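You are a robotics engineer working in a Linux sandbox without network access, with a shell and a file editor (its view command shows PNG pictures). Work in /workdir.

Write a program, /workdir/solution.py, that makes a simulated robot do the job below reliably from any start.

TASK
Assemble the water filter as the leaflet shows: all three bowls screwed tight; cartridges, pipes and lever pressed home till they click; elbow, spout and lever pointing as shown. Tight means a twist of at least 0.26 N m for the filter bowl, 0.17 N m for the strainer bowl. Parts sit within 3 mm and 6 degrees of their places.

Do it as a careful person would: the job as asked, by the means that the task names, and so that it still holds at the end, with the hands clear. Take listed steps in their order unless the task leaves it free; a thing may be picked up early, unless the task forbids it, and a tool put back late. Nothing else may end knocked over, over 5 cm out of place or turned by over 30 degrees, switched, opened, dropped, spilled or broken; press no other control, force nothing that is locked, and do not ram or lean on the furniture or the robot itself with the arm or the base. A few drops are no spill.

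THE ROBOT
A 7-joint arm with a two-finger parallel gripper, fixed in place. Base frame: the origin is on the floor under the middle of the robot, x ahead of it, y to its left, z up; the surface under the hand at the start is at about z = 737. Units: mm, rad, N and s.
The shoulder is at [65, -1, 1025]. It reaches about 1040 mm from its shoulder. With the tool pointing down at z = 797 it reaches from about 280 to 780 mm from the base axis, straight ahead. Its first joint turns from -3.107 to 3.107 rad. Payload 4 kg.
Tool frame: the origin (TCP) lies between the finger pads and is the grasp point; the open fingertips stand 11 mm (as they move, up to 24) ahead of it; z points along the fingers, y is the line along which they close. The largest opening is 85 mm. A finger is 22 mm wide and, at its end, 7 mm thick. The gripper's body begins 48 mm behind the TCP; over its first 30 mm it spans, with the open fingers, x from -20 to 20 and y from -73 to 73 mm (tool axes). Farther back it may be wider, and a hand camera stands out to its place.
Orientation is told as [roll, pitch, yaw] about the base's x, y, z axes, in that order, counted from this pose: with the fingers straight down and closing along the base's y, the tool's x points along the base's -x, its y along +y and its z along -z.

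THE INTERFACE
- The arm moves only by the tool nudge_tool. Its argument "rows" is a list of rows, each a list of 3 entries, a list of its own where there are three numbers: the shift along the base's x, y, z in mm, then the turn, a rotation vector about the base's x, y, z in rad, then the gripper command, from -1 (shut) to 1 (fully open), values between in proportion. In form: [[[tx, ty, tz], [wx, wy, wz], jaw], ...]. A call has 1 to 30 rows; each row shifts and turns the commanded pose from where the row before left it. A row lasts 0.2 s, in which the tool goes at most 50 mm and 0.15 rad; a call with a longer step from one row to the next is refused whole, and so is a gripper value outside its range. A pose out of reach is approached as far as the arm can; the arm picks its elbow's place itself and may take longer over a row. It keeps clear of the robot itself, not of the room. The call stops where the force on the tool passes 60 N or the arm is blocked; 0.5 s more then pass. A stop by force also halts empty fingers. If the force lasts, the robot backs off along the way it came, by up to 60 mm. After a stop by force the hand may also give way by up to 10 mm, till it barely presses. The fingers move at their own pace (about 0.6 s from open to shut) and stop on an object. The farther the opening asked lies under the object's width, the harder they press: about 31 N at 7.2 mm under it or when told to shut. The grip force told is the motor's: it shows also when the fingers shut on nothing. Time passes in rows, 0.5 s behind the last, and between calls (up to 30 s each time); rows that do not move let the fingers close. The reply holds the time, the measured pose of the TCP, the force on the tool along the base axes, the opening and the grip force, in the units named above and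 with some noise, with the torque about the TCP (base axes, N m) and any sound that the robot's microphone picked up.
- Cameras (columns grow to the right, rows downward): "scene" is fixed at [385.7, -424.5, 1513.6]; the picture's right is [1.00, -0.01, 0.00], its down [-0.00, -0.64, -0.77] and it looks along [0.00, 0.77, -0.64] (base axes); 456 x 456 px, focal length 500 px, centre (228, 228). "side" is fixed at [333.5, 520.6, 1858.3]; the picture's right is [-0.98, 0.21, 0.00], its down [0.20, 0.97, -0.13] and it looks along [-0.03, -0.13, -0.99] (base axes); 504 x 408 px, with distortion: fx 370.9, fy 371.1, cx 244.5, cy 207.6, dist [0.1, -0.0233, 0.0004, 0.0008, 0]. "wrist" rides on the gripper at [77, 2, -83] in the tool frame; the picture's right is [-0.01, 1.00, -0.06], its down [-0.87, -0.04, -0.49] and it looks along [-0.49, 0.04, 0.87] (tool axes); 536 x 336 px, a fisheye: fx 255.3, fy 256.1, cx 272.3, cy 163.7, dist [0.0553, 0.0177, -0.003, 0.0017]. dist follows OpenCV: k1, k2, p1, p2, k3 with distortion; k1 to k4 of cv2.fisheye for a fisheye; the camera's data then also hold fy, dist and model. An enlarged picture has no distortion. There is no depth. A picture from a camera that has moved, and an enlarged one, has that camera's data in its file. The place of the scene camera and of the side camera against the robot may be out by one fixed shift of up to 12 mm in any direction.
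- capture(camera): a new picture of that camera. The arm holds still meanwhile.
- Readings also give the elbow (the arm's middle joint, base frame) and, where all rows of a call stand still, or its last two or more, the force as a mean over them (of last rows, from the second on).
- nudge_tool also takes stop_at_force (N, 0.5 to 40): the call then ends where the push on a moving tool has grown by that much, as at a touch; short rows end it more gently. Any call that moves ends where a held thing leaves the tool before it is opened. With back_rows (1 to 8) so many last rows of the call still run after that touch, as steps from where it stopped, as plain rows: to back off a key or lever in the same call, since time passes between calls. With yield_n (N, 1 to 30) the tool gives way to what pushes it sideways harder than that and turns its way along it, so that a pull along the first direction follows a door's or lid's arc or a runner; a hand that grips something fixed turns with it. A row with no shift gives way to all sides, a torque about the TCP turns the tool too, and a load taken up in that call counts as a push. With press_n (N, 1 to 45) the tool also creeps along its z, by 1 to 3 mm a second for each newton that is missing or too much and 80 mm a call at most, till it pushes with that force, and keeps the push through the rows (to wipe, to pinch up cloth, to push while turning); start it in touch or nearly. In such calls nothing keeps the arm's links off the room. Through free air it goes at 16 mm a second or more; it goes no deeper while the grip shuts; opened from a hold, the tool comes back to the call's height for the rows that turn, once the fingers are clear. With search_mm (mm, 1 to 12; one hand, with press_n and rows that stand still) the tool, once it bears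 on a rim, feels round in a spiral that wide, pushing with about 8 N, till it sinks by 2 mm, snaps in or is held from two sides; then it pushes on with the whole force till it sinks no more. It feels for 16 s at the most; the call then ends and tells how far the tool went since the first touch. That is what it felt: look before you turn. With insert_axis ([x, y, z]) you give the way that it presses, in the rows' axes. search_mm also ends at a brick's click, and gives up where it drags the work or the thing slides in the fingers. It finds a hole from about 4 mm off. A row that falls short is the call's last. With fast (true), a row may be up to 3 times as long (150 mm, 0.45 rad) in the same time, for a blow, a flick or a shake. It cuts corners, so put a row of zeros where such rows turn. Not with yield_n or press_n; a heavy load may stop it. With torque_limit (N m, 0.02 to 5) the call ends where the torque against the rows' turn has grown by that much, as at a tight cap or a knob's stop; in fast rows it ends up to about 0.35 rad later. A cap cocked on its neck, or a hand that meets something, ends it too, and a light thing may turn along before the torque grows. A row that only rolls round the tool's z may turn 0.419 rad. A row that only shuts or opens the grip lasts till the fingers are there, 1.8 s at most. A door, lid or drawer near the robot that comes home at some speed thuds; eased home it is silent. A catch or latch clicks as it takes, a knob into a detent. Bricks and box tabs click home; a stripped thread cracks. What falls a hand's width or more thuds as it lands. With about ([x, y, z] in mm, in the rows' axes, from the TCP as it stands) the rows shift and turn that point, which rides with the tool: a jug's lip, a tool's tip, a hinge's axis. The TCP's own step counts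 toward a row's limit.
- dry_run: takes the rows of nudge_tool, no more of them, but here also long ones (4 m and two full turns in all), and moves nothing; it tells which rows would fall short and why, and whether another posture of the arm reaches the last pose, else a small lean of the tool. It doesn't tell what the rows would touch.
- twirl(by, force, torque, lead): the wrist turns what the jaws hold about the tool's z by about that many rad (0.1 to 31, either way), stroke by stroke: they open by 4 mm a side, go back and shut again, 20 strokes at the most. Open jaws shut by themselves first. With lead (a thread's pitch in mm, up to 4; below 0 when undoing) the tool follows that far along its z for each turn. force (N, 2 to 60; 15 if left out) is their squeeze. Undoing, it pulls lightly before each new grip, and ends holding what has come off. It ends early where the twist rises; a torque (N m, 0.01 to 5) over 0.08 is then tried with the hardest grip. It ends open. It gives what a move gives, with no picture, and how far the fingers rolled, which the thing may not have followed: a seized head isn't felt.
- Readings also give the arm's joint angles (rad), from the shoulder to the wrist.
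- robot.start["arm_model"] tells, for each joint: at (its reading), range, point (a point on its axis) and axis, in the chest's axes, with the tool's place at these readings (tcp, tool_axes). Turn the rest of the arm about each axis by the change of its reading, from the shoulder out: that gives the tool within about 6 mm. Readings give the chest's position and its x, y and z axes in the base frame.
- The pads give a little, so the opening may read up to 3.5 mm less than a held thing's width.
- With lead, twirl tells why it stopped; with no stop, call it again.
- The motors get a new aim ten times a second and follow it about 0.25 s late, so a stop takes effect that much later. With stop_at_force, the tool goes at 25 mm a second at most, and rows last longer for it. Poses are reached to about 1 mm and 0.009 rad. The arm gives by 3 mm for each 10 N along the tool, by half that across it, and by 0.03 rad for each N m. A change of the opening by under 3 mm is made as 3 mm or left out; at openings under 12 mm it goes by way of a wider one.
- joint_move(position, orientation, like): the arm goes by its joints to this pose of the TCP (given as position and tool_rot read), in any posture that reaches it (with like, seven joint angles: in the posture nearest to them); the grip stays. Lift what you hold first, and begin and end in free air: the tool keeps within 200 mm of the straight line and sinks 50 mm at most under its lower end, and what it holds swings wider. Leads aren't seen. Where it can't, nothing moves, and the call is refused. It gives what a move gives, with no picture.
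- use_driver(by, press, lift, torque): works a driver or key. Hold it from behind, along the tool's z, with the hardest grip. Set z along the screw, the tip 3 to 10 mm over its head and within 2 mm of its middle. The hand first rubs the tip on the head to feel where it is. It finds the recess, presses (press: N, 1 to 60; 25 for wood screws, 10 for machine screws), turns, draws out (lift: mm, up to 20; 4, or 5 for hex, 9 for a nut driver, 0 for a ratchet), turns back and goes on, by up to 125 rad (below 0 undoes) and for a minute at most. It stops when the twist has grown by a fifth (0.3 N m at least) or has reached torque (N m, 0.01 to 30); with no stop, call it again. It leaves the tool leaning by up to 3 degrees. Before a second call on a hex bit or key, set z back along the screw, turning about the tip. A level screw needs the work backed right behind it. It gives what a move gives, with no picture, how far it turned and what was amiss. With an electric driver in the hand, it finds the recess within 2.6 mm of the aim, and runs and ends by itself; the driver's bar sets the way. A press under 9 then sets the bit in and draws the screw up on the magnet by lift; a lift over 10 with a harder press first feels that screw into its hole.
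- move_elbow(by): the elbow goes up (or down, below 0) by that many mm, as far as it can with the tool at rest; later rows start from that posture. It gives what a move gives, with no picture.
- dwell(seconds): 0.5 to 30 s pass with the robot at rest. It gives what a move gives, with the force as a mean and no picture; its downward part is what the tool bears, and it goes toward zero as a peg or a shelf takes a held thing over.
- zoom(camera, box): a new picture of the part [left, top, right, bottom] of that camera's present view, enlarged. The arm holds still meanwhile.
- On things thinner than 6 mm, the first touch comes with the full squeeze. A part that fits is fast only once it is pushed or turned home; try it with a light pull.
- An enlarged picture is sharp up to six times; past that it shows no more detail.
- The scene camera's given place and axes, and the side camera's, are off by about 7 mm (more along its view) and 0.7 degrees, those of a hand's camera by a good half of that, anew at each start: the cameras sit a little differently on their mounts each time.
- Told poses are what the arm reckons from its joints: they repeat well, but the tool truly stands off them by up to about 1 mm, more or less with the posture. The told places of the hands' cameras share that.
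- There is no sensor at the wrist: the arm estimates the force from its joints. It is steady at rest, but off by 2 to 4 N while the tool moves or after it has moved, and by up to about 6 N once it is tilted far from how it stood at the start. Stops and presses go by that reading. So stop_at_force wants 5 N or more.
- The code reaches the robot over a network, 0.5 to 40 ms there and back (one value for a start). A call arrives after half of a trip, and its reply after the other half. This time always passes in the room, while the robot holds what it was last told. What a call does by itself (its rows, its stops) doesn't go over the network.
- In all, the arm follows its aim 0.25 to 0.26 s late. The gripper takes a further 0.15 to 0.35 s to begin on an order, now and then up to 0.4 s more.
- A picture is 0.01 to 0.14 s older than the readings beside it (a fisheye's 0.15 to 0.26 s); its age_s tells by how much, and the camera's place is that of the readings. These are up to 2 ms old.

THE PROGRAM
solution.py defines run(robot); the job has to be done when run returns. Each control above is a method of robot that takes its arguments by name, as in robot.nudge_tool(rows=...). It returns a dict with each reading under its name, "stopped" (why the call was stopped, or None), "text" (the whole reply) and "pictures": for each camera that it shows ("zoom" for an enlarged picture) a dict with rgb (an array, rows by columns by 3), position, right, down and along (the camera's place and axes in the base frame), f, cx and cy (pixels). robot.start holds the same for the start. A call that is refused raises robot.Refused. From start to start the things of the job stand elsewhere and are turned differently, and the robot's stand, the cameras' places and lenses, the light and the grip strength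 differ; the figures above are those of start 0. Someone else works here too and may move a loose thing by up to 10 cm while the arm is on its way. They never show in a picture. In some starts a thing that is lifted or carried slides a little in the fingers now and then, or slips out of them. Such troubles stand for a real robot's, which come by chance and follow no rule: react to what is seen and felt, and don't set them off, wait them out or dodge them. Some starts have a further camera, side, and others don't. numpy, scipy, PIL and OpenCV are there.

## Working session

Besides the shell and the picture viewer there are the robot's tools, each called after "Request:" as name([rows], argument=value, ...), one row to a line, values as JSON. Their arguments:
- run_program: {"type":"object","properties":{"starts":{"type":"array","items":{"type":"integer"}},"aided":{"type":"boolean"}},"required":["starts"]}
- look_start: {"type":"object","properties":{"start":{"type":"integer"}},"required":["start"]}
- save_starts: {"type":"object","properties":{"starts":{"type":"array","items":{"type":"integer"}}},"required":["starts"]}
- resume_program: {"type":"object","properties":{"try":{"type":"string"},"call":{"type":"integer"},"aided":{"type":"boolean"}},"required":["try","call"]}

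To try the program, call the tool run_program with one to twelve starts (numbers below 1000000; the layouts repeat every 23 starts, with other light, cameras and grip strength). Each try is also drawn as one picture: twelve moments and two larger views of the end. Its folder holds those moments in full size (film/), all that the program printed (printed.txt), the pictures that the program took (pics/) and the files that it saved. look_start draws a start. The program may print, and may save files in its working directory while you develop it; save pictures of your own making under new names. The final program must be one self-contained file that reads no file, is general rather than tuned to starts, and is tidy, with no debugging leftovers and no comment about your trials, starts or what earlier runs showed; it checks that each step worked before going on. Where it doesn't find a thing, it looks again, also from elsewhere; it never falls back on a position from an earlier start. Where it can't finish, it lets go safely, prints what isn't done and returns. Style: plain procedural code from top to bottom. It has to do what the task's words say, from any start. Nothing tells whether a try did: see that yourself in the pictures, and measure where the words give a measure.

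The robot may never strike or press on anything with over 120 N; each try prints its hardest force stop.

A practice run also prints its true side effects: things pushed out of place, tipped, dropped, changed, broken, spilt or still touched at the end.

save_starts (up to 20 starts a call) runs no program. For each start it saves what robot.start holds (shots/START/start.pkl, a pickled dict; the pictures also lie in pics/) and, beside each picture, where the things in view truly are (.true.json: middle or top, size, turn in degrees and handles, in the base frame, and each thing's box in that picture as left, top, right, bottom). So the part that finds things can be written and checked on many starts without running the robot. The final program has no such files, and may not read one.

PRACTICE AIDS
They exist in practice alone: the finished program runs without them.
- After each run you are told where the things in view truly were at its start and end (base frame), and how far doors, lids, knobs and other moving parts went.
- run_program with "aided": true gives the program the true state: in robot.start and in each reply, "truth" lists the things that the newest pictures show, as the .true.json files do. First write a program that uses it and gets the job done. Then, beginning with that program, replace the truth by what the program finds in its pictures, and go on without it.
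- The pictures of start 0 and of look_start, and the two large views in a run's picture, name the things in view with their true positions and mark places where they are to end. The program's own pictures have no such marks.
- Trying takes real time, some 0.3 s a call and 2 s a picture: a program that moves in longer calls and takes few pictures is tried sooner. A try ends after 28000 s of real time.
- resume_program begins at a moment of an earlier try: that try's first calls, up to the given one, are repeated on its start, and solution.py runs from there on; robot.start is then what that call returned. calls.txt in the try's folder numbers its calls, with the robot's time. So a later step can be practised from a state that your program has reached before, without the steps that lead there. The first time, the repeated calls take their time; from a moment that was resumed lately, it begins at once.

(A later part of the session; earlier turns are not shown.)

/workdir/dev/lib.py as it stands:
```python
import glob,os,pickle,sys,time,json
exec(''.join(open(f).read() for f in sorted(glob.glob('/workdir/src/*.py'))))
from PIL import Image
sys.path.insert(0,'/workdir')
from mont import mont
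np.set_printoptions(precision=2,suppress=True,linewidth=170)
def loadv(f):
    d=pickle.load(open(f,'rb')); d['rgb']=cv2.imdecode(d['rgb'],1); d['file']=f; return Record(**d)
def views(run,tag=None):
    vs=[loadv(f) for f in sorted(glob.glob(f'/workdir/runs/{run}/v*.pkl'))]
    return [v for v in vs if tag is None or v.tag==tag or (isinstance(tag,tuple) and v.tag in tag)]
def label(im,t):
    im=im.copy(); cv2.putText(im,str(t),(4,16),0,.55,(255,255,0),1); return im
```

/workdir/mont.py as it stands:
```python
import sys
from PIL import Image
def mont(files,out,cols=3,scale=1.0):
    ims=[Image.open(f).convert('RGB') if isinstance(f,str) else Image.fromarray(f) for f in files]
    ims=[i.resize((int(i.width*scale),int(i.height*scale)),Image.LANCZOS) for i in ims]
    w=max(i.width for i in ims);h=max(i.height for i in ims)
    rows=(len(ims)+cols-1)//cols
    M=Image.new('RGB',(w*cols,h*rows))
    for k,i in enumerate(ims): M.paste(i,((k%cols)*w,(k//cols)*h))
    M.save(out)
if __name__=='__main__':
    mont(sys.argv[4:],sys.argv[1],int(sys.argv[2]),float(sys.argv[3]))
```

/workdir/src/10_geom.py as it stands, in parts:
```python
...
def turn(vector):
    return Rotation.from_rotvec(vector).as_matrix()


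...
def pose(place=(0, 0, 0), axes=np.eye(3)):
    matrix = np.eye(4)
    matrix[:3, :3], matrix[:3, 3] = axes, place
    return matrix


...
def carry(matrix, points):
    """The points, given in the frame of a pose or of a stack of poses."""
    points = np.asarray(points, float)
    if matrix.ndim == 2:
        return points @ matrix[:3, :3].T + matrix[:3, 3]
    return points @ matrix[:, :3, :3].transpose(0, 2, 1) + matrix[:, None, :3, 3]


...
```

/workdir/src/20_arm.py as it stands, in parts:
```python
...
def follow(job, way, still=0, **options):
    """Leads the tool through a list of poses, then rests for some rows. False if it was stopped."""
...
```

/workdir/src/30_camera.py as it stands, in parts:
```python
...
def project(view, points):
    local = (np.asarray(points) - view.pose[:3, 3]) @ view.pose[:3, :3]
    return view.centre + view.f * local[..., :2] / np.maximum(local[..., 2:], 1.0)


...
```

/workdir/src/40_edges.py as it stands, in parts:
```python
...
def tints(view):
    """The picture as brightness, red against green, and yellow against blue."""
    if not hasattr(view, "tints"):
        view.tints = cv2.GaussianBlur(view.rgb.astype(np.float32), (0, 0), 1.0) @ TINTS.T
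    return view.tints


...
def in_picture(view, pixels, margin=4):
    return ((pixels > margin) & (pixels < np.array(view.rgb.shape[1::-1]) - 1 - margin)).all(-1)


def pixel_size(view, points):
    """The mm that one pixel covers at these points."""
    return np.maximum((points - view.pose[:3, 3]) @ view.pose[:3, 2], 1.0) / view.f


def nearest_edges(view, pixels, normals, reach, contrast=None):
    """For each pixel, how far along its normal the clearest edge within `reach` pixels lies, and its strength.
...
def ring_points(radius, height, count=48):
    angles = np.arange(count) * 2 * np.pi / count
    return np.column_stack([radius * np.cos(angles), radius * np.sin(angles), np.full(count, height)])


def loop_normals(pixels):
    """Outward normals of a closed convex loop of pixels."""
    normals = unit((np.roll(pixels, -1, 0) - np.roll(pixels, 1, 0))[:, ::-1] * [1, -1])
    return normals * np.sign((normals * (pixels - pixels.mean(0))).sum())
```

Request:
run_program(starts=[23,1,2,3,4,5,6,30,8,9,10,11], aided=true)

```text
start 23: the program ran to its end; ended at 180 s after 116 calls; force stops 0; side effects: none; picture: runs/008_start23/film.png
truly, at the start (base frame, mm): filter manifold middle [310.0, 361.0, 764.0], turned 136.0 degrees; seal ring middle [-32.0, 541.0, 753.0], turned -27.0 degrees; seal ring middle [50.0, 498.0, 753.0], turned -27.0 degrees; strainer gauze middle [279.0, 254.0, 759.0], turned 8.0 degrees; white cartridge middle [116.0, 375.0, 754.0], turned -73.0 degrees; black cartridge middle [137.0, 548.0, 754.0], turned -146.0 degrees; filter bowl middle [171.0, 783.0, 765.0], turned 118.0 degrees; filter bowl middle [68.0, 700.0, 765.0], turned 1.0 degrees; strainer bowl middle [353.0, 152.0, 756.0], turned -77.0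 degrees; link pipe middle [482.0, 188.0, 773.0], turned 123.0 degrees; inlet elbow middle [656.0, 74.0, 744.0], turned -159.0 degrees; curved spout middle [561.0, 186.0, 820.0], turned -57.0 degrees; tap lever middle [719.0, 301.0, 748.0], turned 53.0 degrees; leaflet middle [454.0, 506.0, 862.0], turned -44.0 degrees; pipe rack middle [535.0, 162.0, 748.0], turned -57.0 degrees
truly, at the end (base frame, mm): filter manifold middle [310.0, 361.0, 764.0], turned 136.0 degrees; seal ring middle [-32.0, 541.0, 753.0], turned -27.0 degrees; seal ring middle [50.0, 498.0, 753.0], turned -27.0 degrees; strainer gauze middle [279.0, 254.0, 759.0], turned 8.0 degrees; white cartridge middle [116.0, 375.0, 754.0], turned -73.0 degrees; black cartridge middle [137.0, 548.0, 754.0], turned -146.0 degrees; filter bowl middle [171.0, 783.0, 765.0], turned 118.0 degrees; filter bowl middle [68.0, 700.0, 765.0], turned 1.0 degrees; strainer bowl middle [353.0, 152.0, 756.0], turned -77.0 degrees; link pipe middle [482.0, 188.0, 773.0], turned 123.0 degrees; inlet elbow middle [656.0, 74.0, 744.0], turned -159.0 degrees; curved spout middle [561.0, 186.0, 820.0], turned -57.0 degrees; tap lever middle [719.0, 301.0, 748.0], turned 53.0 degrees; seal rest middle [9.0, 520.0, 744.0], turned -27.0 degrees; burner cap middle [-211.0, 603.0, 744.0], turned 8.0 degrees; flame ring middle [-280.0, 561.0, 744.0], turned -32.0 degrees

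start 1: the program ran to its end; ended at 196 s after 119 calls; force stops 0; side effects: none; picture: runs/008_start1/film.png
truly, at the start (base frame, mm): filter manifold middle [365.0, 326.0, 759.0], turned -39.0 degrees; seal ring middle [54.0, 495.0, 747.0], turned -48.0 degrees; seal ring middle [112.0, 430.0, 747.0], turned -48.0 degrees; strainer gauze middle [327.0, 185.0, 754.0], turned 39.0 degrees; white cartridge middle [189.0, 707.0, 748.0], turned -125.0 degrees; black cartridge middle [180.0, 505.0, 748.0], turned 42.0 degrees; filter bowl middle [122.0, 588.0, 760.0], turned 53.0 degrees; filter bowl middle [299.0, 669.0, 760.0], turned -122.0 degrees; strainer bowl middle [504.0, 75.0, 751.0], turned 100.0 degrees; link pipe middle [600.0, 189.0, 769.0], turned 134.0 degrees; inlet elbow middle [729.0, 321.0, 738.0], turned -109.0 degrees; curved spout middle [679.0, 203.0, 816.0], turned -46.0 degrees; tap lever middle [567.0, 27.0, 742.0], turned 79.0 degrees; leaflet middle [495.0, 474.0, 855.0], turned -40.0 degrees; pipe rack middle [658.0, 173.0, 743.0], turned -46.0 degrees
truly, at the end (base frame, mm): filter manifold middle [365.0, 326.0, 759.0], turned -39.0 degrees; seal ring middle [54.0, 495.0, 747.0], turned -48.0 degrees; seal ring middle [112.0, 430.0, 747.0], turned -48.0 degrees; strainer gauze middle [327.0, 185.0, 754.0], turned 39.0 degrees; white cartridge middle [189.0, 707.0, 748.0], turned -125.0 degrees; black cartridge middle [180.0, 505.0, 748.0], turned 42.0 degrees; filter bowl middle [122.0, 588.0, 760.0], turned 53.0 degrees; filter bowl middle [299.0, 669.0, 760.0], turned -122.0 degrees; strainer bowl middle [504.0, 75.0, 751.0], turned 100.0 degrees; link pipe middle [600.0, 189.0, 769.0], turned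 134.0 degrees; inlet elbow middle [729.0, 321.0, 738.0], turned -109.0 degrees; curved spout middle [679.0, 203.0, 816.0], turned -46.0 degrees; tap lever middle [567.0, 27.0, 742.0], turned 79.0 degrees; seal rest middle [83.0, 463.0, 738.0], turned -48.0 degrees; burner cap middle [-114.0, 620.0, 738.0], turned 1.0 degrees; flame ring middle [-244.0, 498.0, 739.0], turned -71.0 degrees

start 2: the program ran to its end; ended at 171 s after 108 calls; force stops 0; side effects: none; picture: runs/008_start2/film.png
truly, at the start (base frame, mm): filter manifold middle [453.0, 393.0, 771.0], turned -40.0 degrees; seal ring middle [129.0, 584.0, 759.0], turned -36.0 degrees; seal ring middle [203.0, 529.0, 759.0], turned -36.0 degrees; strainer gauze middle [458.0, 231.0, 766.0], turned 135.0 degrees; white cartridge middle [336.0, 348.0, 760.0], turned 115.0 degrees; black cartridge middle [262.0, 407.0, 760.0], turned 98.0 degrees; filter bowl middle [196.0, 667.0, 772.0], turned -125.0 degrees; filter bowl middle [314.0, 761.0, 772.0], turned -38.0 degrees; strainer bowl middle [659.0, 119.0, 763.0], turned 109.0 degrees; link pipe middle [712.0, 217.0, 780.0], turned 130.0 degrees; inlet elbow middle [762.0, 362.0, 750.0], turned -71.0 degrees; curved spout middle [793.0, 226.0, 828.0], turned -50.0 degrees; tap lever middle [688.0, 11.0, 754.0], turned -116.0 degrees; yellow tray middle [769.0, -219.0, 758.0], turned -40.0 degrees; pipe rack middle [769.0, 197.0, 755.0], turned -50.0 degrees
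truly, at the end (base frame, mm): filter manifold middle [453.0, 393.0, 771.0], turned -40.0 degrees; seal ring middle [129.0, 584.0, 759.0], turned -36.0 degrees; seal ring middle [203.0, 529.0, 759.0], turned -36.0 degrees; strainer gauze middle [458.0, 231.0, 766.0], turned 135.0 degrees; white cartridge middle [336.0, 348.0, 760.0], turned 115.0 degrees; black cartridge middle [262.0, 407.0, 760.0], turned 98.0 degrees; filter bowl middle [196.0, 667.0, 772.0], turned -125.0 degrees; filter bowl middle [314.0, 761.0, 772.0], turned -38.0 degrees; strainer bowl middle [659.0, 119.0, 763.0], turned 109.0 degrees; link pipe middle [712.0, 217.0, 780.0], turned 130.0 degrees; inlet elbow middle [762.0, 362.0, 750.0], turned -71.0 degrees; curved spout middle [793.0, 226.0, 828.0], turned -50.0 degrees; tap lever middle [688.0, 11.0, 754.0], turned -116.0 degrees; seal rest middle [166.0, 557.0, 750.0], turned -36.0 degrees; burner cap middle [-108.0, 611.0, 750.0], turned -71.0 degrees; wire trivet middle [49.0, 819.0, 771.0], turned -75.0 degrees

start 3: the program ran to its end; ended at 164 s after 108 calls; force stops 0; side effects: none; picture: runs/008_start3/film.png
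truly, at the start (base frame, mm): filter manifold middle [492.0, 338.0, 774.0], turned -47.0 degrees; seal ring middle [194.0, 552.0, 765.0], turned -48.0 degrees; seal ring middle [259.0, 480.0, 765.0], turned -48.0 degrees; strainer gauze middle [473.0, 159.0, 770.0], turned 81.0 degrees; white cartridge middle [111.0, 635.0, 764.0], turned -8.0 degrees; black cartridge middle [325.0, 549.0, 764.0], turned -9.0 degrees; filter bowl middle [406.0, 635.0, 775.0], turned 36.0 degrees; filter bowl middle [231.0, 659.0, 775.0], turned -140.0 degrees; strainer bowl middle [380.0, 278.0, 766.0], turned -103.0 degrees; link pipe middle [716.0, 175.0, 784.0], turned 125.0 degrees; inlet elbow middle [655.0, 44.0, 754.0], turned 38.0 degrees; curved spout middle [793.0, 176.0, 829.0], turned -55.0 degrees; tap lever middle [679.0, -27.0, 758.0], turned 77.0 degrees
truly, at the end (base frame, mm): filter manifold middle [492.0, 338.0, 774.0], turned -47.0 degrees; seal ring middle [194.0, 552.0, 765.0], turned -48.0 degrees; seal ring middle [259.0, 480.0, 765.0], turned -48.0 degrees; strainer gauze middle [473.0, 159.0, 770.0], turned 81.0 degrees; white cartridge middle [111.0, 635.0, 764.0], turned -8.0 degrees; black cartridge middle [325.0, 549.0, 764.0], turned -9.0 degrees; filter bowl middle [406.0, 635.0, 775.0], turned 36.0 degrees; filter bowl middle [231.0, 659.0, 775.0], turned -140.0 degrees; strainer bowl middle [380.0, 278.0, 766.0], turned -103.0 degrees; link pipe middle [716.0, 175.0, 784.0], turned 125.0 degrees; inlet elbow middle [655.0, 44.0, 754.0], turned 38.0 degrees; curved spout middle [793.0, 176.0, 829.0], turned -55.0 degrees; tap lever middle [679.0, -27.0, 758.0], turned 77.0 degrees; burner cap middle [-4.0, 676.0, 755.0], turned -54.0 degrees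; flame ring middle [-58.0, 609.0, 755.0], turned -58.0 degrees; drip dish middle [65.0, 776.0, 757.0], turned -89.0 degrees

start 4: the program ran to its end; ended at 182 s after 113 calls; force stops 0; side effects: none; picture: runs/008_start4/film.png
truly, at the start (base frame, mm): filter manifold middle [478.0, 263.0, 760.0], turned -47.0 degrees; seal ring middle [150.0, 430.0, 751.0], turned -47.0 degrees; seal ring middle [217.0, 359.0, 751.0], turned -47.0 degrees; strainer gauze middle [502.0, 72.0, 756.0], turned -40.0 degrees; white cartridge middle [309.0, 278.0, 750.0], turned 52.0 degrees; black cartridge middle [433.0, 579.0, 750.0], turned -180.0 degrees; filter bowl middle [266.0, 499.0, 761.0], turned 78.0 degrees; filter bowl middle [354.0, 633.0, 761.0], turned 174.0 degrees; strainer bowl middle [882.0, 134.0, 752.0], turned -145.0 degrees; link pipe middle [710.0, 66.0, 769.0], turned 137.0 degrees; inlet elbow middle [823.0, 232.0, 741.0], turned -81.0 degrees; curved spout middle [783.0, 82.0, 812.0], turned -43.0 degrees; tap lever middle [546.0, 23.0, 745.0], turned -133.0 degrees; seal rest middle [184.0, 394.0, 742.0], turned -47.0 degrees; leaflet middle [605.0, 391.0, 870.0], turned -45.0 degrees; burner cap middle [5.0, 560.0, 742.0], turned -84.0 degrees
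truly, at the end (base frame, mm): filter manifold middle [478.0, 263.0, 760.0], turned -47.0 degrees; seal ring middle [150.0, 430.0, 751.0], turned -47.0 degrees; seal ring middle [217.0, 359.0, 751.0], turned -47.0 degrees; strainer gauze middle [502.0, 72.0, 756.0], turned -40.0 degrees; white cartridge middle [309.0, 278.0, 750.0], turned 52.0 degrees; black cartridge middle [433.0, 579.0, 750.0], turned -180.0 degrees; filter bowl middle [266.0, 499.0, 761.0], turned 78.0 degrees; filter bowl middle [354.0, 633.0, 761.0], turned 174.0 degrees; strainer bowl middle [882.0, 134.0, 752.0], turned -145.0 degrees; link pipe middle [710.0, 66.0, 769.0], turned 137.0 degrees; inlet elbow middle [823.0, 232.0, 741.0], turned -81.0 degrees; curved spout middle [783.0, 82.0, 812.0], turned -43.0 degrees; tap lever middle [546.0, 23.0, 745.0], turned -133.0 degrees; seal rest middle [184.0, 394.0, 742.0], turned -47.0 degrees; flame ring middle [-66.0, 480.0, 742.0], turned -105.0 degrees; burner cap middle [5.0, 560.0, 742.0], turned -84.0 degrees

start 5: the program ran to its end; ended at 170 s after 112 calls; force stops 0; side effects: none; picture: runs/008_start5/film.png
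truly, at the start (base frame, mm): filter manifold middle [490.0, 183.0, 773.0], turned -46.0 degrees; seal ring middle [206.0, 324.0, 762.0], turned -46.0 degrees; seal ring middle [265.0, 263.0, 762.0], turned -46.0 degrees; strainer gauze middle [569.0, -89.0, 769.0], turned 30.0 degrees; white cartridge middle [213.0, 467.0, 763.0], turned 168.0 degrees; black cartridge middle [332.0, 412.0, 763.0], turned -24.0 degrees; filter bowl middle [91.0, 457.0, 774.0], turned 126.0 degrees; filter bowl middle [369.0, 497.0, 774.0], turned -112.0 degrees; strainer bowl middle [436.0, 63.0, 765.0], turned -132.0 degrees; link pipe middle [712.0, -4.0, 783.0], turned 129.0 degrees; inlet elbow middle [679.0, -145.0, 753.0], turned 125.0 degrees; curved spout middle [792.0, 3.0, 830.0], turned -51.0 degrees; tap lever middle [744.0, -153.0, 757.0], turned -44.0 degrees; leaflet middle [616.0, 306.0, 881.0], turned -46.0 degrees; seal rest middle [236.0, 294.0, 753.0], turned -46.0 degrees
truly, at the end (base frame, mm): filter manifold middle [490.0, 183.0, 773.0], turned -46.0 degrees; seal ring middle [206.0, 324.0, 762.0], turned -46.0 degrees; seal ring middle [265.0, 263.0, 762.0], turned -46.0 degrees; strainer gauze middle [569.0, -89.0, 769.0], turned 30.0 degrees; white cartridge middle [213.0, 467.0, 763.0], turned 168.0 degrees; black cartridge middle [332.0, 412.0, 763.0], turned -24.0 degrees; filter bowl middle [91.0, 457.0, 774.0], turned 126.0 degrees; filter bowl middle [369.0, 497.0, 774.0], turned -112.0 degrees; strainer bowl middle [436.0, 63.0, 765.0], turned -132.0 degrees; link pipe middle [712.0, -4.0, 783.0], turned 129.0 degrees; inlet elbow middle [679.0, -145.0, 753.0], turned 125.0 degrees; curved spout middle [792.0, 3.0, 830.0], turned -51.0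 degrees; tap lever middle [744.0, -153.0, 757.0], turned -44.0 degrees; burner cap middle [-25.0, 491.0, 753.0], turned -71.0 degrees; flame ring middle [-73.0, 412.0, 753.0], turned -89.0 degrees; drip dish middle [-6.0, 614.0, 755.0], turned -67.0 degrees

start 6: the program ran to its end; ended at 164 s after 109 calls; force stops 0; side effects: none; picture: runs/008_start6/film.png
truly, at the start (base frame, mm): filter manifold middle [400.0, 381.0, 763.0], turned -42.0 degrees; seal ring middle [90.0, 534.0, 752.0], turned -40.0 degrees; seal ring middle [155.0, 479.0, 752.0], turned -40.0 degrees; strainer gauze middle [429.0, 228.0, 758.0], turned -143.0 degrees; white cartridge middle [194.0, 556.0, 752.0], turned 153.0 degrees; black cartridge middle [94.0, 702.0, 752.0], turned -97.0 degrees; filter bowl middle [290.0, 779.0, 764.0], turned -65.0 degrees; filter bowl middle [237.0, 637.0, 764.0], turned -71.0 degrees; strainer bowl middle [674.0, 83.0, 755.0], turned -175.0 degrees; link pipe middle [656.0, 233.0, 772.0], turned 132.0 degrees; inlet elbow middle [786.0, 119.0, 742.0], turned -18.0 degrees; curved spout middle [736.0, 244.0, 820.0], turned -48.0 degrees; tap lever middle [379.0, 244.0, 746.0], turned -70.0 degrees; leaflet middle [537.0, 510.0, 864.0], turned -42.0 degrees; seal rest middle [123.0, 507.0, 743.0], turned -40.0 degrees
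truly, at the end (base frame, mm): filter manifold middle [400.0, 381.0, 763.0], turned -42.0 degrees; seal ring middle [90.0, 534.0, 752.0], turned -40.0 degrees; seal ring middle [155.0, 479.0, 752.0], turned -40.0 degrees; strainer gauze middle [429.0, 228.0, 758.0], turned -143.0 degrees; white cartridge middle [194.0, 556.0, 752.0], turned 153.0 degrees; black cartridge middle [94.0, 702.0, 752.0], turned -97.0 degrees; filter bowl middle [290.0, 779.0, 764.0], turned -65.0 degrees; filter bowl middle [237.0, 637.0, 764.0], turned -71.0 degrees; strainer bowl middle [674.0, 83.0, 755.0], turned -175.0 degrees; link pipe middle [656.0, 233.0, 772.0], turned 132.0 degrees; inlet elbow middle [786.0, 119.0, 742.0], turned -18.0 degrees; curved spout middle [736.0, 244.0, 820.0], turned -48.0 degrees; tap lever middle [379.0, 244.0, 746.0], turned -70.0 degrees; wire trivet middle [66.0, 856.0, 763.0], turned -4.0 degrees; burner cap middle [-80.0, 627.0, 742.0], turned -88.0 degrees; seal rest middle [123.0, 507.0, 743.0], turned -40.0 degrees

start 30: the program ran to its end; ended at 194 s after 122 calls; force stops 0; side effects: none; picture: runs/008_start30/film.png
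truly, at the start (base frame, mm): filter manifold middle [314.0, 315.0, 775.0], turned -41.0 degrees; seal ring middle [-12.0, 481.0, 763.0], turned -46.0 degrees; seal ring middle [53.0, 415.0, 763.0], turned -46.0 degrees; strainer gauze middle [652.0, 263.0, 771.0], turned 45.0 degrees; white cartridge middle [-16.0, 647.0, 764.0], turned -152.0 degrees; black cartridge middle [139.0, 501.0, 764.0], turned -38.0 degrees; filter bowl middle [190.0, 687.0, 776.0], turned -76.0 degrees; filter bowl middle [54.0, 573.0, 776.0], turned -147.0 degrees; strainer bowl middle [261.0, 193.0, 767.0], turned 21.0 degrees; link pipe middle [485.0, 143.0, 785.0], turned 124.0 degrees; inlet elbow middle [420.0, 87.0, 754.0], turned -124.0 degrees; curved spout middle [567.0, 143.0, 834.0], turned -56.0 degrees; tap lever middle [478.0, 28.0, 758.0], turned -54.0 degrees; leaflet middle [420.0, 474.0, 880.0], turned -39.0 degrees; pipe rack middle [540.0, 117.0, 759.0], turned -56.0 degrees
truly, at the end (base frame, mm): filter manifold middle [314.0, 315.0, 775.0], turned -41.0 degrees; seal ring middle [-12.0, 481.0, 763.0], turned -46.0 degrees; seal ring middle [53.0, 415.0, 763.0], turned -46.0 degrees; strainer gauze middle [652.0, 263.0, 771.0], turned 45.0 degrees; white cartridge middle [-16.0, 647.0, 764.0], turned -152.0 degrees; black cartridge middle [139.0, 501.0, 764.0], turned -38.0 degrees; filter bowl middle [190.0, 687.0, 776.0], turned -76.0 degrees; filter bowl middle [54.0, 573.0, 776.0], turned -147.0 degrees; strainer bowl middle [261.0, 193.0, 767.0], turned 21.0 degrees; link pipe middle [485.0, 143.0, 785.0], turned 124.0 degrees; inlet elbow middle [420.0, 87.0, 754.0], turned -124.0 degrees; curved spout middle [567.0, 143.0, 834.0], turned -56.0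 degrees; tap lever middle [478.0, 28.0, 758.0], turned -54.0 degrees; seal rest middle [21.0, 448.0, 754.0], turned -46.0 degrees; burner cap middle [-186.0, 601.0, 754.0], turned -46.0 degrees; flame ring middle [-253.0, 557.0, 755.0], turned -54.0 degrees

start 8: the program ran to its end; ended at 169 s after 113 calls; force stops 0; side effects: none; picture: runs/008_start8/film.png
truly, at the start (base frame, mm): filter manifold middle [466.0, 260.0, 773.0], turned -42.0 degrees; seal ring middle [148.0, 425.0, 760.0], turned -39.0 degrees; seal ring middle [223.0, 365.0, 760.0], turned -39.0 degrees; strainer gauze middle [457.0, 110.0, 769.0], turned -124.0 degrees; white cartridge middle [268.0, 458.0, 762.0], turned 160.0 degrees; black cartridge middle [208.0, 686.0, 762.0], turned 8.0 degrees; filter bowl middle [202.0, 541.0, 774.0], turned 45.0 degrees; filter bowl middle [323.0, 608.0, 774.0], turned 43.0 degrees; strainer bowl middle [845.0, 188.0, 765.0], turned -95.0 degrees; link pipe middle [655.0, 111.0, 784.0], turned 133.0 degrees; inlet elbow middle [768.0, 241.0, 752.0], turned -126.0 degrees; curved spout middle [738.0, 124.0, 833.0], turned -47.0 degrees; tap lever middle [628.0, 5.0, 756.0], turned 4.0 degrees; leaflet middle [572.0, 423.0, 876.0], turned -43.0 degrees; seal rest middle [186.0, 395.0, 752.0], turned -39.0 degrees
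truly, at the end (base frame, mm): filter manifold middle [466.0, 260.0, 773.0], turned -42.0 degrees; seal ring middle [148.0, 425.0, 760.0], turned -39.0 degrees; seal ring middle [223.0, 365.0, 760.0], turned -39.0 degrees; strainer gauze middle [457.0, 110.0, 769.0], turned -124.0 degrees; white cartridge middle [268.0, 458.0, 762.0], turned 160.0 degrees; black cartridge middle [208.0, 686.0, 762.0], turned 8.0 degrees; filter bowl middle [202.0, 541.0, 774.0], turned 45.0 degrees; filter bowl middle [323.0, 608.0, 774.0], turned 43.0 degrees; strainer bowl middle [845.0, 188.0, 765.0], turned -95.0 degrees; link pipe middle [655.0, 111.0, 784.0], turned 133.0 degrees; inlet elbow middle [768.0, 241.0, 752.0], turned -126.0 degrees; curved spout middle [738.0, 124.0, 833.0], turned -47.0 degrees; tap lever middle [628.0, 5.0, 756.0], turned 4.0 degrees; wire trivet middle [128.0, 807.0, 773.0], turned -6.0 degrees; drip dish middle [-14.0, 689.0, 753.0], turned 16.0 degrees; seal rest middle [186.0, 395.0, 752.0], turned -39.0 degrees

start 9: the program ran to its end; ended at 169 s after 112 calls; force stops 0; side effects: none; picture: runs/008_start9/film.png
truly, at the start (base frame, mm): filter manifold middle [481.0, 197.0, 767.0], turned -39.0 degrees; seal ring middle [220.0, 421.0, 756.0], turned -50.0 degrees; seal ring middle [277.0, 353.0, 756.0], turned -50.0 degrees; strainer gauze middle [450.0, 99.0, 762.0], turned -68.0 degrees; white cartridge middle [165.0, 506.0, 757.0], turned -132.0 degrees; black cartridge middle [324.0, 671.0, 757.0], turned 164.0 degrees; filter bowl middle [303.0, 538.0, 768.0], turned -26.0 degrees; filter bowl middle [382.0, 403.0, 768.0], turned 31.0 degrees; strainer bowl middle [616.0, -34.0, 759.0], turned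 -121.0 degrees; link pipe middle [705.0, -10.0, 776.0], turned 140.0 degrees; inlet elbow middle [833.0, 108.0, 747.0], turned -123.0 degrees; curved spout middle [780.0, 12.0, 822.0], turned -40.0 degrees; tap lever middle [682.0, -139.0, 751.0], turned 23.0 degrees; leaflet middle [657.0, 316.0, 868.0], turned -50.0 degrees; seal rest middle [248.0, 387.0, 747.0], turned -50.0 degrees
truly, at the end (base frame, mm): filter manifold middle [481.0, 197.0, 767.0], turned -39.0 degrees; seal ring middle [220.0, 421.0, 756.0], turned -50.0 degrees; seal ring middle [277.0, 353.0, 756.0], turned -50.0 degrees; strainer gauze middle [450.0, 99.0, 762.0], turned -68.0 degrees; white cartridge middle [165.0, 506.0, 757.0], turned -132.0 degrees; black cartridge middle [324.0, 671.0, 757.0], turned 164.0 degrees; filter bowl middle [303.0, 538.0, 768.0], turned -26.0 degrees; filter bowl middle [382.0, 403.0, 768.0], turned 31.0 degrees; strainer bowl middle [616.0, -34.0, 759.0], turned -121.0 degrees; link pipe middle [705.0, -10.0, 776.0], turned 140.0 degrees; inlet elbow middle [833.0, 108.0, 747.0], turned -123.0 degrees; curved spout middle [780.0, 12.0, 822.0], turned -40.0 degrees; tap lever middle [682.0, -139.0, 751.0], turned 23.0 degrees; burner cap middle [34.0, 561.0, 747.0], turned -42.0 degrees; drip dish middle [110.0, 652.0, 749.0], turned -97.0 degrees; seal rest middle [248.0, 387.0, 747.0], turned -50.0 degrees

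start 10: the program ran to its end; ended at 182 s after 115 calls; force stops 0; side effects: none; picture: runs/008_start10/film.png
truly, at the start (base frame, mm): filter manifold middle [406.0, 265.0, 762.0], turned -43.0 degrees; seal ring middle [85.0, 498.0, 752.0], turned -52.0 degrees; seal ring middle [144.0, 422.0, 752.0], turned -52.0 degrees; strainer gauze middle [426.0, 114.0, 757.0], turned 62.0 degrees; white cartridge middle [353.0, 168.0, 752.0], turned -52.0 degrees; black cartridge middle [153.0, 562.0, 752.0], turned -131.0 degrees; filter bowl middle [326.0, 619.0, 763.0], turned -62.0 degrees; filter bowl middle [226.0, 533.0, 763.0], turned 70.0 degrees; strainer bowl middle [529.0, 11.0, 754.0], turned -150.0 degrees; link pipe middle [643.0, 64.0, 771.0], turned 142.0 degrees; inlet elbow middle [765.0, 186.0, 742.0], turned 160.0 degrees; curved spout middle [716.0, 88.0, 816.0], turned -38.0 degrees; tap lever middle [687.0, -63.0, 746.0], turned -49.0 degrees; leaflet middle [527.0, 394.0, 873.0], turned -43.0 degrees; pipe rack middle [700.0, 57.0, 747.0], turned -38.0 degrees
truly, at the end (base frame, mm): filter manifold middle [406.0, 265.0, 762.0], turned -43.0 degrees; seal ring middle [85.0, 498.0, 752.0], turned -52.0 degrees; seal ring middle [144.0, 422.0, 752.0], turned -52.0 degrees; strainer gauze middle [426.0, 114.0, 757.0], turned 62.0 degrees; white cartridge middle [353.0, 168.0, 752.0], turned -52.0 degrees; black cartridge middle [153.0, 562.0, 752.0], turned -131.0 degrees; filter bowl middle [326.0, 619.0, 763.0], turned -62.0 degrees; filter bowl middle [226.0, 533.0, 763.0], turned 70.0 degrees; strainer bowl middle [529.0, 11.0, 754.0], turned -150.0 degrees; link pipe middle [643.0, 64.0, 771.0], turned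 142.0 degrees; inlet elbow middle [765.0, 186.0, 742.0], turned 160.0 degrees; curved spout middle [716.0, 88.0, 816.0], turned -38.0 degrees; tap lever middle [687.0, -63.0, 746.0], turned -49.0 degrees; burner cap middle [-87.0, 522.0, 743.0], turned -68.0 degrees; seal rest middle [115.0, 460.0, 743.0], turned -52.0 degrees; flame ring middle [-176.0, 456.0, 743.0], turned -3.0 degrees

start 11: the program ran to its end; ended at 175 s after 111 calls; force stops 0; side effects: none; picture: runs/008_start11/film.png
truly, at the start (base frame, mm): filter manifold middle [513.0, 240.0, 760.0], turned -46.0 degrees; seal ring middle [218.0, 409.0, 748.0], turned -22.0 degrees; seal ring middle [306.0, 374.0, 748.0], turned -22.0 degrees; strainer gauze middle [664.0, 66.0, 755.0], turned -180.0 degrees; white cartridge middle [304.0, 497.0, 749.0], turned 148.0 degrees; black cartridge middle [434.0, 142.0, 749.0], turned 100.0 degrees; filter bowl middle [441.0, 550.0, 761.0], turned -140.0 degrees; filter bowl middle [334.0, 634.0, 761.0], turned 52.0 degrees; strainer bowl middle [695.0, -90.0, 752.0], turned -38.0 degrees; link pipe middle [743.0, 52.0, 770.0], turned 121.0 degrees; inlet elbow middle [623.0, -28.0, 739.0], turned -62.0 degrees; curved spout middle [824.0, 48.0, 818.0], turned -59.0 degrees; tap lever middle [876.0, 145.0, 743.0], turned 134.0 degrees; leaflet middle [639.0, 363.0, 868.0], turned -46.0 degrees; seal rest middle [262.0, 391.0, 739.0], turned -22.0 degrees
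truly, at the end (base frame, mm): filter manifold middle [513.0, 240.0, 760.0], turned -46.0 degrees; seal ring middle [218.0, 409.0, 748.0], turned -22.0 degrees; seal ring middle [306.0, 374.0, 748.0], turned -22.0 degrees; strainer gauze middle [664.0, 66.0, 755.0], turned -180.0 degrees; white cartridge middle [304.0, 497.0, 749.0], turned 148.0 degrees; black cartridge middle [434.0, 142.0, 749.0], turned 100.0 degrees; filter bowl middle [441.0, 550.0, 761.0], turned -140.0 degrees; filter bowl middle [334.0, 634.0, 761.0], turned 52.0 degrees; strainer bowl middle [695.0, -90.0, 752.0], turned -38.0 degrees; link pipe middle [743.0, 52.0, 770.0], turned 121.0 degrees; inlet elbow middle [623.0, -28.0, 739.0], turned -62.0 degrees; curved spout middle [824.0, 48.0, 818.0], turned -59.0 degrees; tap lever middle [876.0, 145.0, 743.0], turned 134.0 degrees; wire trivet middle [171.0, 756.0, 760.0], turned -50.0 degrees; seal rest middle [262.0, 391.0, 739.0], turned -22.0 degrees; drip dish middle [16.0, 696.0, 740.0], turned -57.0 degrees
```

```bash
cd /workdir; grep -v zoom runs/008_start1/log.txt | cut -c1-220 | head -12; grep -h -E "None|no view|REFUSED" runs/008*/log.txt | cut -c1-200| sort | uniq -c; grep -oh "dq=[0-9.]*" runs/008*/log.txt | cut -c1-6 | sort | uniq -c
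```

```text
   #1 joint n=0 dq=0.10 dp=[0.4 0.  0. ] t=7 p=[338.2, 270.5, 1041.1] F=[1.3, -0.4, 0.4] M=[0.32, 0.52, -0.06] w=85.1 g=0.1 q3=-0.10 q7=0.36  (2.8s)
   #2 dwell n=0 {'seconds': 0.5} t=8 p=[338.2, 270.6, 1040.9] F=[1.35, -0.37, 0.43] M=[0.31, 0.53, -0.05] w=85.1 g=0.2 q3=-0.10 q7=0.36  (0.7s)
   #4 joint n=0 dq=0.02 dp=[-0.2  0.6  0.3] t=15 p=[372.2, 305.1, 881.2] F=[1.3, -1.2, 1.6] M=[0.25, 0.27, 0.09] w=85.1 g=0.0 q3=0.02 q7=-1.72  (2.9s)
   #5 dwell n=0 {'seconds': 0.5} t=16 p=[372.2, 305.0, 881.3] F=[1.26, -1.2, 1.58] M=[0.25, 0.28, 0.1] w=85.1 g=0.1 q3=0.02 q7=-1.72  (0.6s)
   #7 joint n=0 dq=0.01 dp=[-0.2 -0.5  0.2] t=19 p=[310.9, 295.0, 901.2] F=[1.2, -1.4, 0.3] M=[0.47, 0.3, 0.08] w=85.1 g=0.0 q3=-0.01 q7=-0.72  (1.8s)
   #8 dwell n=0 {'seconds': 0.5} t=20 p=[311.0, 295.0, 901.2] F=[1.31, -1.43, 0.28] M=[0.47, 0.3, 0.09] w=85.1 g=0.0 q3=-0.01 q7=-0.72  (0.5s)
   #10 joint n=0 dq=0.04 dp=[-0.2  0.4 -0. ] t=28 p=[349.0, 335.6, 881.1] F=[-0.9, 0.3, 0.0] M=[0.2, -0.09, 0.0] w=85.1 g=0.0 q3=-0.04 q7=1.81  (3.6s)
   #11 dwell n=0 {'seconds': 0.5} t=30 p=[349.1, 335.5, 881.2] F=[-0.87, 0.29, 0.05] M=[0.19, -0.09, 0.01] w=85.1 g=0.3 q3=-0.04 q7=1.81  (0.7s)
   #13 joint n=0 dq=0.02 dp=[-0.5 -0.1  0.1] t=33 p=[320.7, 384.6, 946.4] F=[1.9, -2.3, 1.1] M=[0.27, 0.22, -0.05] w=85.1 g=0.1 q3=0.02 q7=1.24  (1.3s)
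   #14 dwell n=0 {'seconds': 0.5} t=34 p=[320.7, 384.6, 946.1] F=[1.95, -2.25, 1.07] M=[0.28, 0.23, -0.05] w=85.1 g=0.2 q3=0.02 q7=1.24  (0.5s)
   #16 joint n=0 dq=0.01 dp=[-0.1  0.4  0.4] t=38 p=[401.8, 233.5, 932.7] F=[-1.1, 0.6, -0.3] M=[-0.02, 0.05, -0.06] w=85.1 g=0.0 q3=-0.01 q7=0.21  (1.7s)
   #17 dwell n=0 {'seconds': 0.5} t=38 p=[401.7, 233.6, 932.7] F=[-1.11, 0.63, -0.29] M=[-0.03, 0.05, -0.04] w=85.1 g=0.1 q3=-0.01 q7=0.21  (0.4s)
     23    REFUSED joint_move it found no way there; nothing moved
    438 dq=0.0
      8 dq=0.1
      1 dq=0.2
```

```bash
cd /workdir
grep -h -A2 REFUSED runs/008*/log.txt | grep -v -E "REFUSED|^--" | cut -c1-170 | sed 's/F=.*w=/w=/' | head -8
cat > dev/manfit.py <<'EOF'
exec(open('dev/lib.py').read())
def blobs(v):
    t=tints(v); b=-t[...,2]/(t[...,0]+12)
    m=cv2.morphologyEx((b>0.2).astype('u1'),cv2.MORPH_CLOSE,np.ones((3,3)))
    return [np.array(cv2.fitEllipse(cv2.convexHull(c))[0]) for c in cv2.findContours(m,cv2.RETR_EXTERNAL,cv2.CHAIN_APPROX_NONE)[0] if len(cv2.convexHull(c))>8]
BLUE=np.array([0,0,-1.]);LIGHT=np.array([1.,0,0])
C0=[(-125,-35,53,9.3,BLUE),(1,-41,53,9.3,BLUE),(56,-41,53,9.3,BLUE),(131,33,53,9.3,BLUE),(-11,22,48,4.9,LIGHT),(69,22,48,4.9,LIGHT),(123.5,-31,38,11.8,LIGHT),(-11,22,48,16.7,-LIGHT),(69,22,48,16.7,-LIGHT),(-84.5,22,44,10,-LIGHT),(-11,22,48.5,21.7,LIGHT),(69,22,48.5,21.7,LIGHT),(-84.5,22,44.6,14,LIGHT),(123.5,-31,50.5,3.8,np.array([-.5,0,1]))]
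ALL=[]
for run in sorted(os.path.basename(d) for d in glob.glob('runs/008*')):
    vs=views(run,'manifold')
    t=[t for t in vs[0].truth if t['name']=='filter manifold'][0]
    s=t['size'][0]/320
    P=pose([*t['centre'][:2],t['foot_top_z'][0]],turn(Z*np.radians(t['yaw']))*s)
    C=np.array([c[:4] for c in C0],float)
    obs=[]
    for v in vs:
        B=np.array(blobs(v))
        for k in range(4):
            q=project(v,carry(P,C[k,:3])); d=np.linalg.norm(B-q,axis=1)
            if d.min()<30 and in_picture(v,q,40): obs.append((v,k,B[d.argmin()]))
    def setc(x):
        for v in vs: v.pose=v.told@pose(x[:3],turn(x[3:6]/300))
    def res(x):
        setc(x); return np.concatenate([project(v,carry(P@pose(x[6:9],turn(Z*x[9]/100)),C[k,:3]))-q for v,k,q in obs]+[x/3])
    r=least_squares(res,np.zeros(10),loss='soft_l1')
    C[:,:3]=carry(pose(r.x[6:9],turn(Z*r.x[9]/100)),C[:,:3])
    x=np.r_[r.x[:6],C.ravel()]
    U=ring_points(1,0,32)
    for reach in (2,1.5,1,.7):
        setc(x); C=x[6:].reshape(-1,4); obs=[]
        for v in vs:
            o=[]
            for k,c in enumerate(C):
                p=carry(P,c[:3]+U*c[3]); q=project(v,p); n=loop_normals(q); ps=pixel_size(v,p).mean()
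                if not in_picture(v,q).any(): continue
                off,st=nearest_edges(v,q,n,reach/ps,C0[k][4]); ok=in_picture(v,q,8)&(st>0.02)
                up=project(v,p+Z)-q; f=(up*n).sum(1)*ps
                if k in (7,8,9): ok&=f>-0.1
                elif k<4 or k in(6,13): ok&=f>-0.05
                if ok.any(): o.append((np.full(ok.sum(),k),U[ok],n[ok]*ps,(q+n*off[:,None])[ok]))
            if o: obs.append((v,*[np.concatenate(a) for a in zip(*o)]))
        def res(x):
            setc(x); C=x[6:].reshape(-1,4)
            return np.concatenate([((project(v,carry(P,C[k,:3]+u*C[k,3:]))-q)*n).sum(1) for v,k,u,n,q in obs]+[x[:6]/100])
        r=least_squares(res,x,loss='cauchy',f_scale=reach/3); x=r.x
    C=x[6:].reshape(-1,4); ALL.append(C)
    print(run,x[:6],'%.2f'%np.median(np.abs(r.fun)),C[:4,:3].mean(0),'%.1f %.1f'%(np.linalg.norm(C[3,:2]-C[0,:2]),np.linalg.norm(C[1,:2]-C[2,:2])))
print(np.hstack([np.median(ALL,0),np.mean(ALL,0),np.std(ALL,0)]))
A=np.array(ALL); M=A.mean(0)
for C in A:
    a=C[:7,:2]@[1,1j]; b=M[:7,:2]@[1,1j]; k=np.polyfit(a,b,1); z=np.polyval(k,C[:,:2]@[1,1j]); C[:,0]=z.real; C[:,1]=z.imag; C[:,2]+=(M-C)[:4,2].mean()
print(np.hstack([np.median(A,0),A.std(0)]))
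EOF
time python3 dev/manfit.py
```

```text
   #85 nudge n=12  t=150 p=[73.8, 449.7, 815.0] w=85.1 g=0.1 q3=-0.19 q7=-2.53  (2.1s)
   #86 dwell n=0 {'seconds': 0.5} t=151 p=[74.1, 449.6, 815.0] w=85.1 g=0.0 q3=-0.19 q7=-2.53  (0.6s)
   #96 nudge n=11  t=167 p=[49.6, 423.5, 868.9] w=85.1 g=0.1 q3=-0.11 q7=-2.05  (1.4s)
   #97 dwell n=0 {'seconds': 0.5} t=168 p=[50.0, 423.9, 868.7] w=85.1 g=0.2 q3=-0.11 q7=-2.04  (0.5s)
   #99 nudge n=17  t=174 p=[7.6, 371.9, 812.0] w=85.1 g=0.1 q3=-0.61 q7=-2.89  (2.4s)
   #100 dwell n=0 {'seconds': 0.5} t=175 p=[7.8, 372.0, 812.0] w=85.1 g=0.0 q3=-0.61 q7=-2.89  (0.7s)
   #105 nudge n=11  t=184 p=[18.3, 527.6, 824.6] w=85.1 g=0.0 q3=-0.30 q7=-2.45  (1.9s)
   #106 dwell n=0 {'seconds': 0.5} t=185 p=[18.2, 527.7, 824.6] w=85.1 g=0.0 q3=-0.30 q7=-2.45  (0.6s)
008_start1 [ 0.55  2.16 -2.01  1.24 -1.06  0.86] 0.10 [ 15.81 -21.88  52.96] 271.7 56.0
008_start10 [ 2.13  3.52 -9.87 -0.94 -0.1   0.57] 0.08 [ 16.47 -22.09  52.43] 271.3 56.0
008_start11 [-2.61 -1.89  6.92  1.67 -1.28 -0.3 ] 0.10 [ 15.86 -22.18  53.35] 272.3 56.2
008_start2 [ 4.34  0.51  5.74 -0.18  0.23 -0.59] 0.08 [ 16.06 -21.89  53.11] 271.7 56.1
008_start23 [-2.73 -0.45 -3.09  1.87  0.92 -0.6 ] 0.12 [ 15.46 -21.73  54.15] 271.5 56.0
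008_start3 [ 4.24  5.33  0.77 -0.26 -0.64  0.  ] 0.12 [ 15.13 -21.72  52.61] 271.8 56.1
008_start30 [-0.8   1.49  2.55  1.9  -2.34  0.48] 0.07 [ 16.07 -22.01  53.43] 270.5 55.8
008_start4 [ 0.3   1.14 -4.72  1.16  0.22 -1.59] 0.14 [ 15.22 -22.68  53.63] 270.9 55.7
008_start5 [-0.14 -0.73 -3.73 -0.4  -0.54  0.38] 0.10 [ 15.06 -22.15  53.21] 271.7 56.2
008_start6 [-0.5  -1.69  7.39 -0.1   0.92 -0.88] 0.11 [ 16.37 -21.5   52.54] 271.6 56.1
008_start8 [-2.36 -0.37 -9.35  0.32 -0.25 -1.86] 0.11 [ 15.49 -21.47  53.11] 271.8 56.0
008_start9 [ 0.97 -0.73 -0.59  1.79 -2.11  0.31] 0.09 [ 16.32 -21.94  53.49] 271.7 56.0
[[-128.47  -36.34   53.21    9.46 -128.38  -36.28   53.14    9.47    0.57    1.09    0.73    0.06]
 [   0.97  -42.97   53.46    9.37    0.83  -42.99   53.35    9.4     0.53    0.36    0.53    0.06]
 [  56.98  -42.99   53.32    9.41   56.85  -42.89   53.27    9.42    0.54    0.28    0.51    0.04]
 [ 133.89   34.33   52.88    9.57  133.8    34.41   52.91    9.55    0.52    0.67    0.5     0.08]
 [ -12.35   21.96   48.73    5.05  -12.32   22.03   48.61    5.05    0.53    0.44    0.51    0.05]
 [  69.81   22.19   48.41    5.     69.73   22.2    48.45    4.99    0.53    0.36    0.48    0.04]
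 [ 125.99  -31.82   38.23   11.87  125.96  -31.82   38.1    11.85    0.51    0.56    0.47    0.08]
 [ -12.31   21.95   47.83   17.23  -12.29   22.03   47.85   17.21    0.53    0.47    0.47    0.09]
 [  69.92   22.07   47.36   17.48   69.82   22.06   47.41   17.47    0.53    0.36    0.43    0.19]
 [ -87.41   21.8    43.41   10.53  -87.42   21.82   43.58   10.56    0.58    0.85    0.68    0.13]
 [ -12.38   22.     49.09   22.2   -12.34   22.06   49.02   22.21    0.54    0.46    0.51    0.04]
 [  69.83   22.24   48.91   22.19   69.71   22.27   48.96   22.2     0.51    0.36    0.45    0.04]
 [ -87.44   21.89   44.91   14.21  -87.41   21.91   44.91   14.2     0.54    0.86    0.57    0.04]
 [ 125.79  -31.81   50.53    3.77  125.79  -31.73   50.5     3.77    0.5     0.55    0.49    0.06]]
[[-128.36  -36.27   53.18    9.46    0.09    0.03    0.42    0.06]
 [   0.83  -43.     53.36    9.37    0.05    0.03    0.12    0.06]
 [  56.87  -42.88   53.33    9.41    0.05    0.04    0.17    0.04]
 [ 133.81   34.42   52.87    9.57    0.08    0.06    0.45    0.08]
 [ -12.32   22.03   48.57    5.05    0.06    0.03    0.13    0.05]
 [  69.74   22.2    48.44    5.      0.05    0.02    0.06    0.04]
 [ 125.97  -31.83   38.08   11.87    0.03    0.06    0.24    0.08]
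 [ -12.28   22.03   47.86   17.23    0.11    0.07    0.15    0.09]
 [  69.83   22.06   47.28   17.48    0.11    0.04    0.3     0.19]
 [ -87.45   21.81   43.59   10.53    0.11    0.09    0.35    0.13]
 [ -12.33   22.07   49.     22.2     0.06    0.04    0.13    0.04]
 [  69.71   22.28   48.94   22.19    0.04    0.04    0.09    0.04]
 [ -87.43   21.91   44.87   14.21    0.06    0.04    0.24    0.04]
 [ 125.78  -31.73   50.52    3.77    0.07    0.09    0.24    0.06]]
real	0m9.287s
user	0m16.244s
sys	0m0.124s
```

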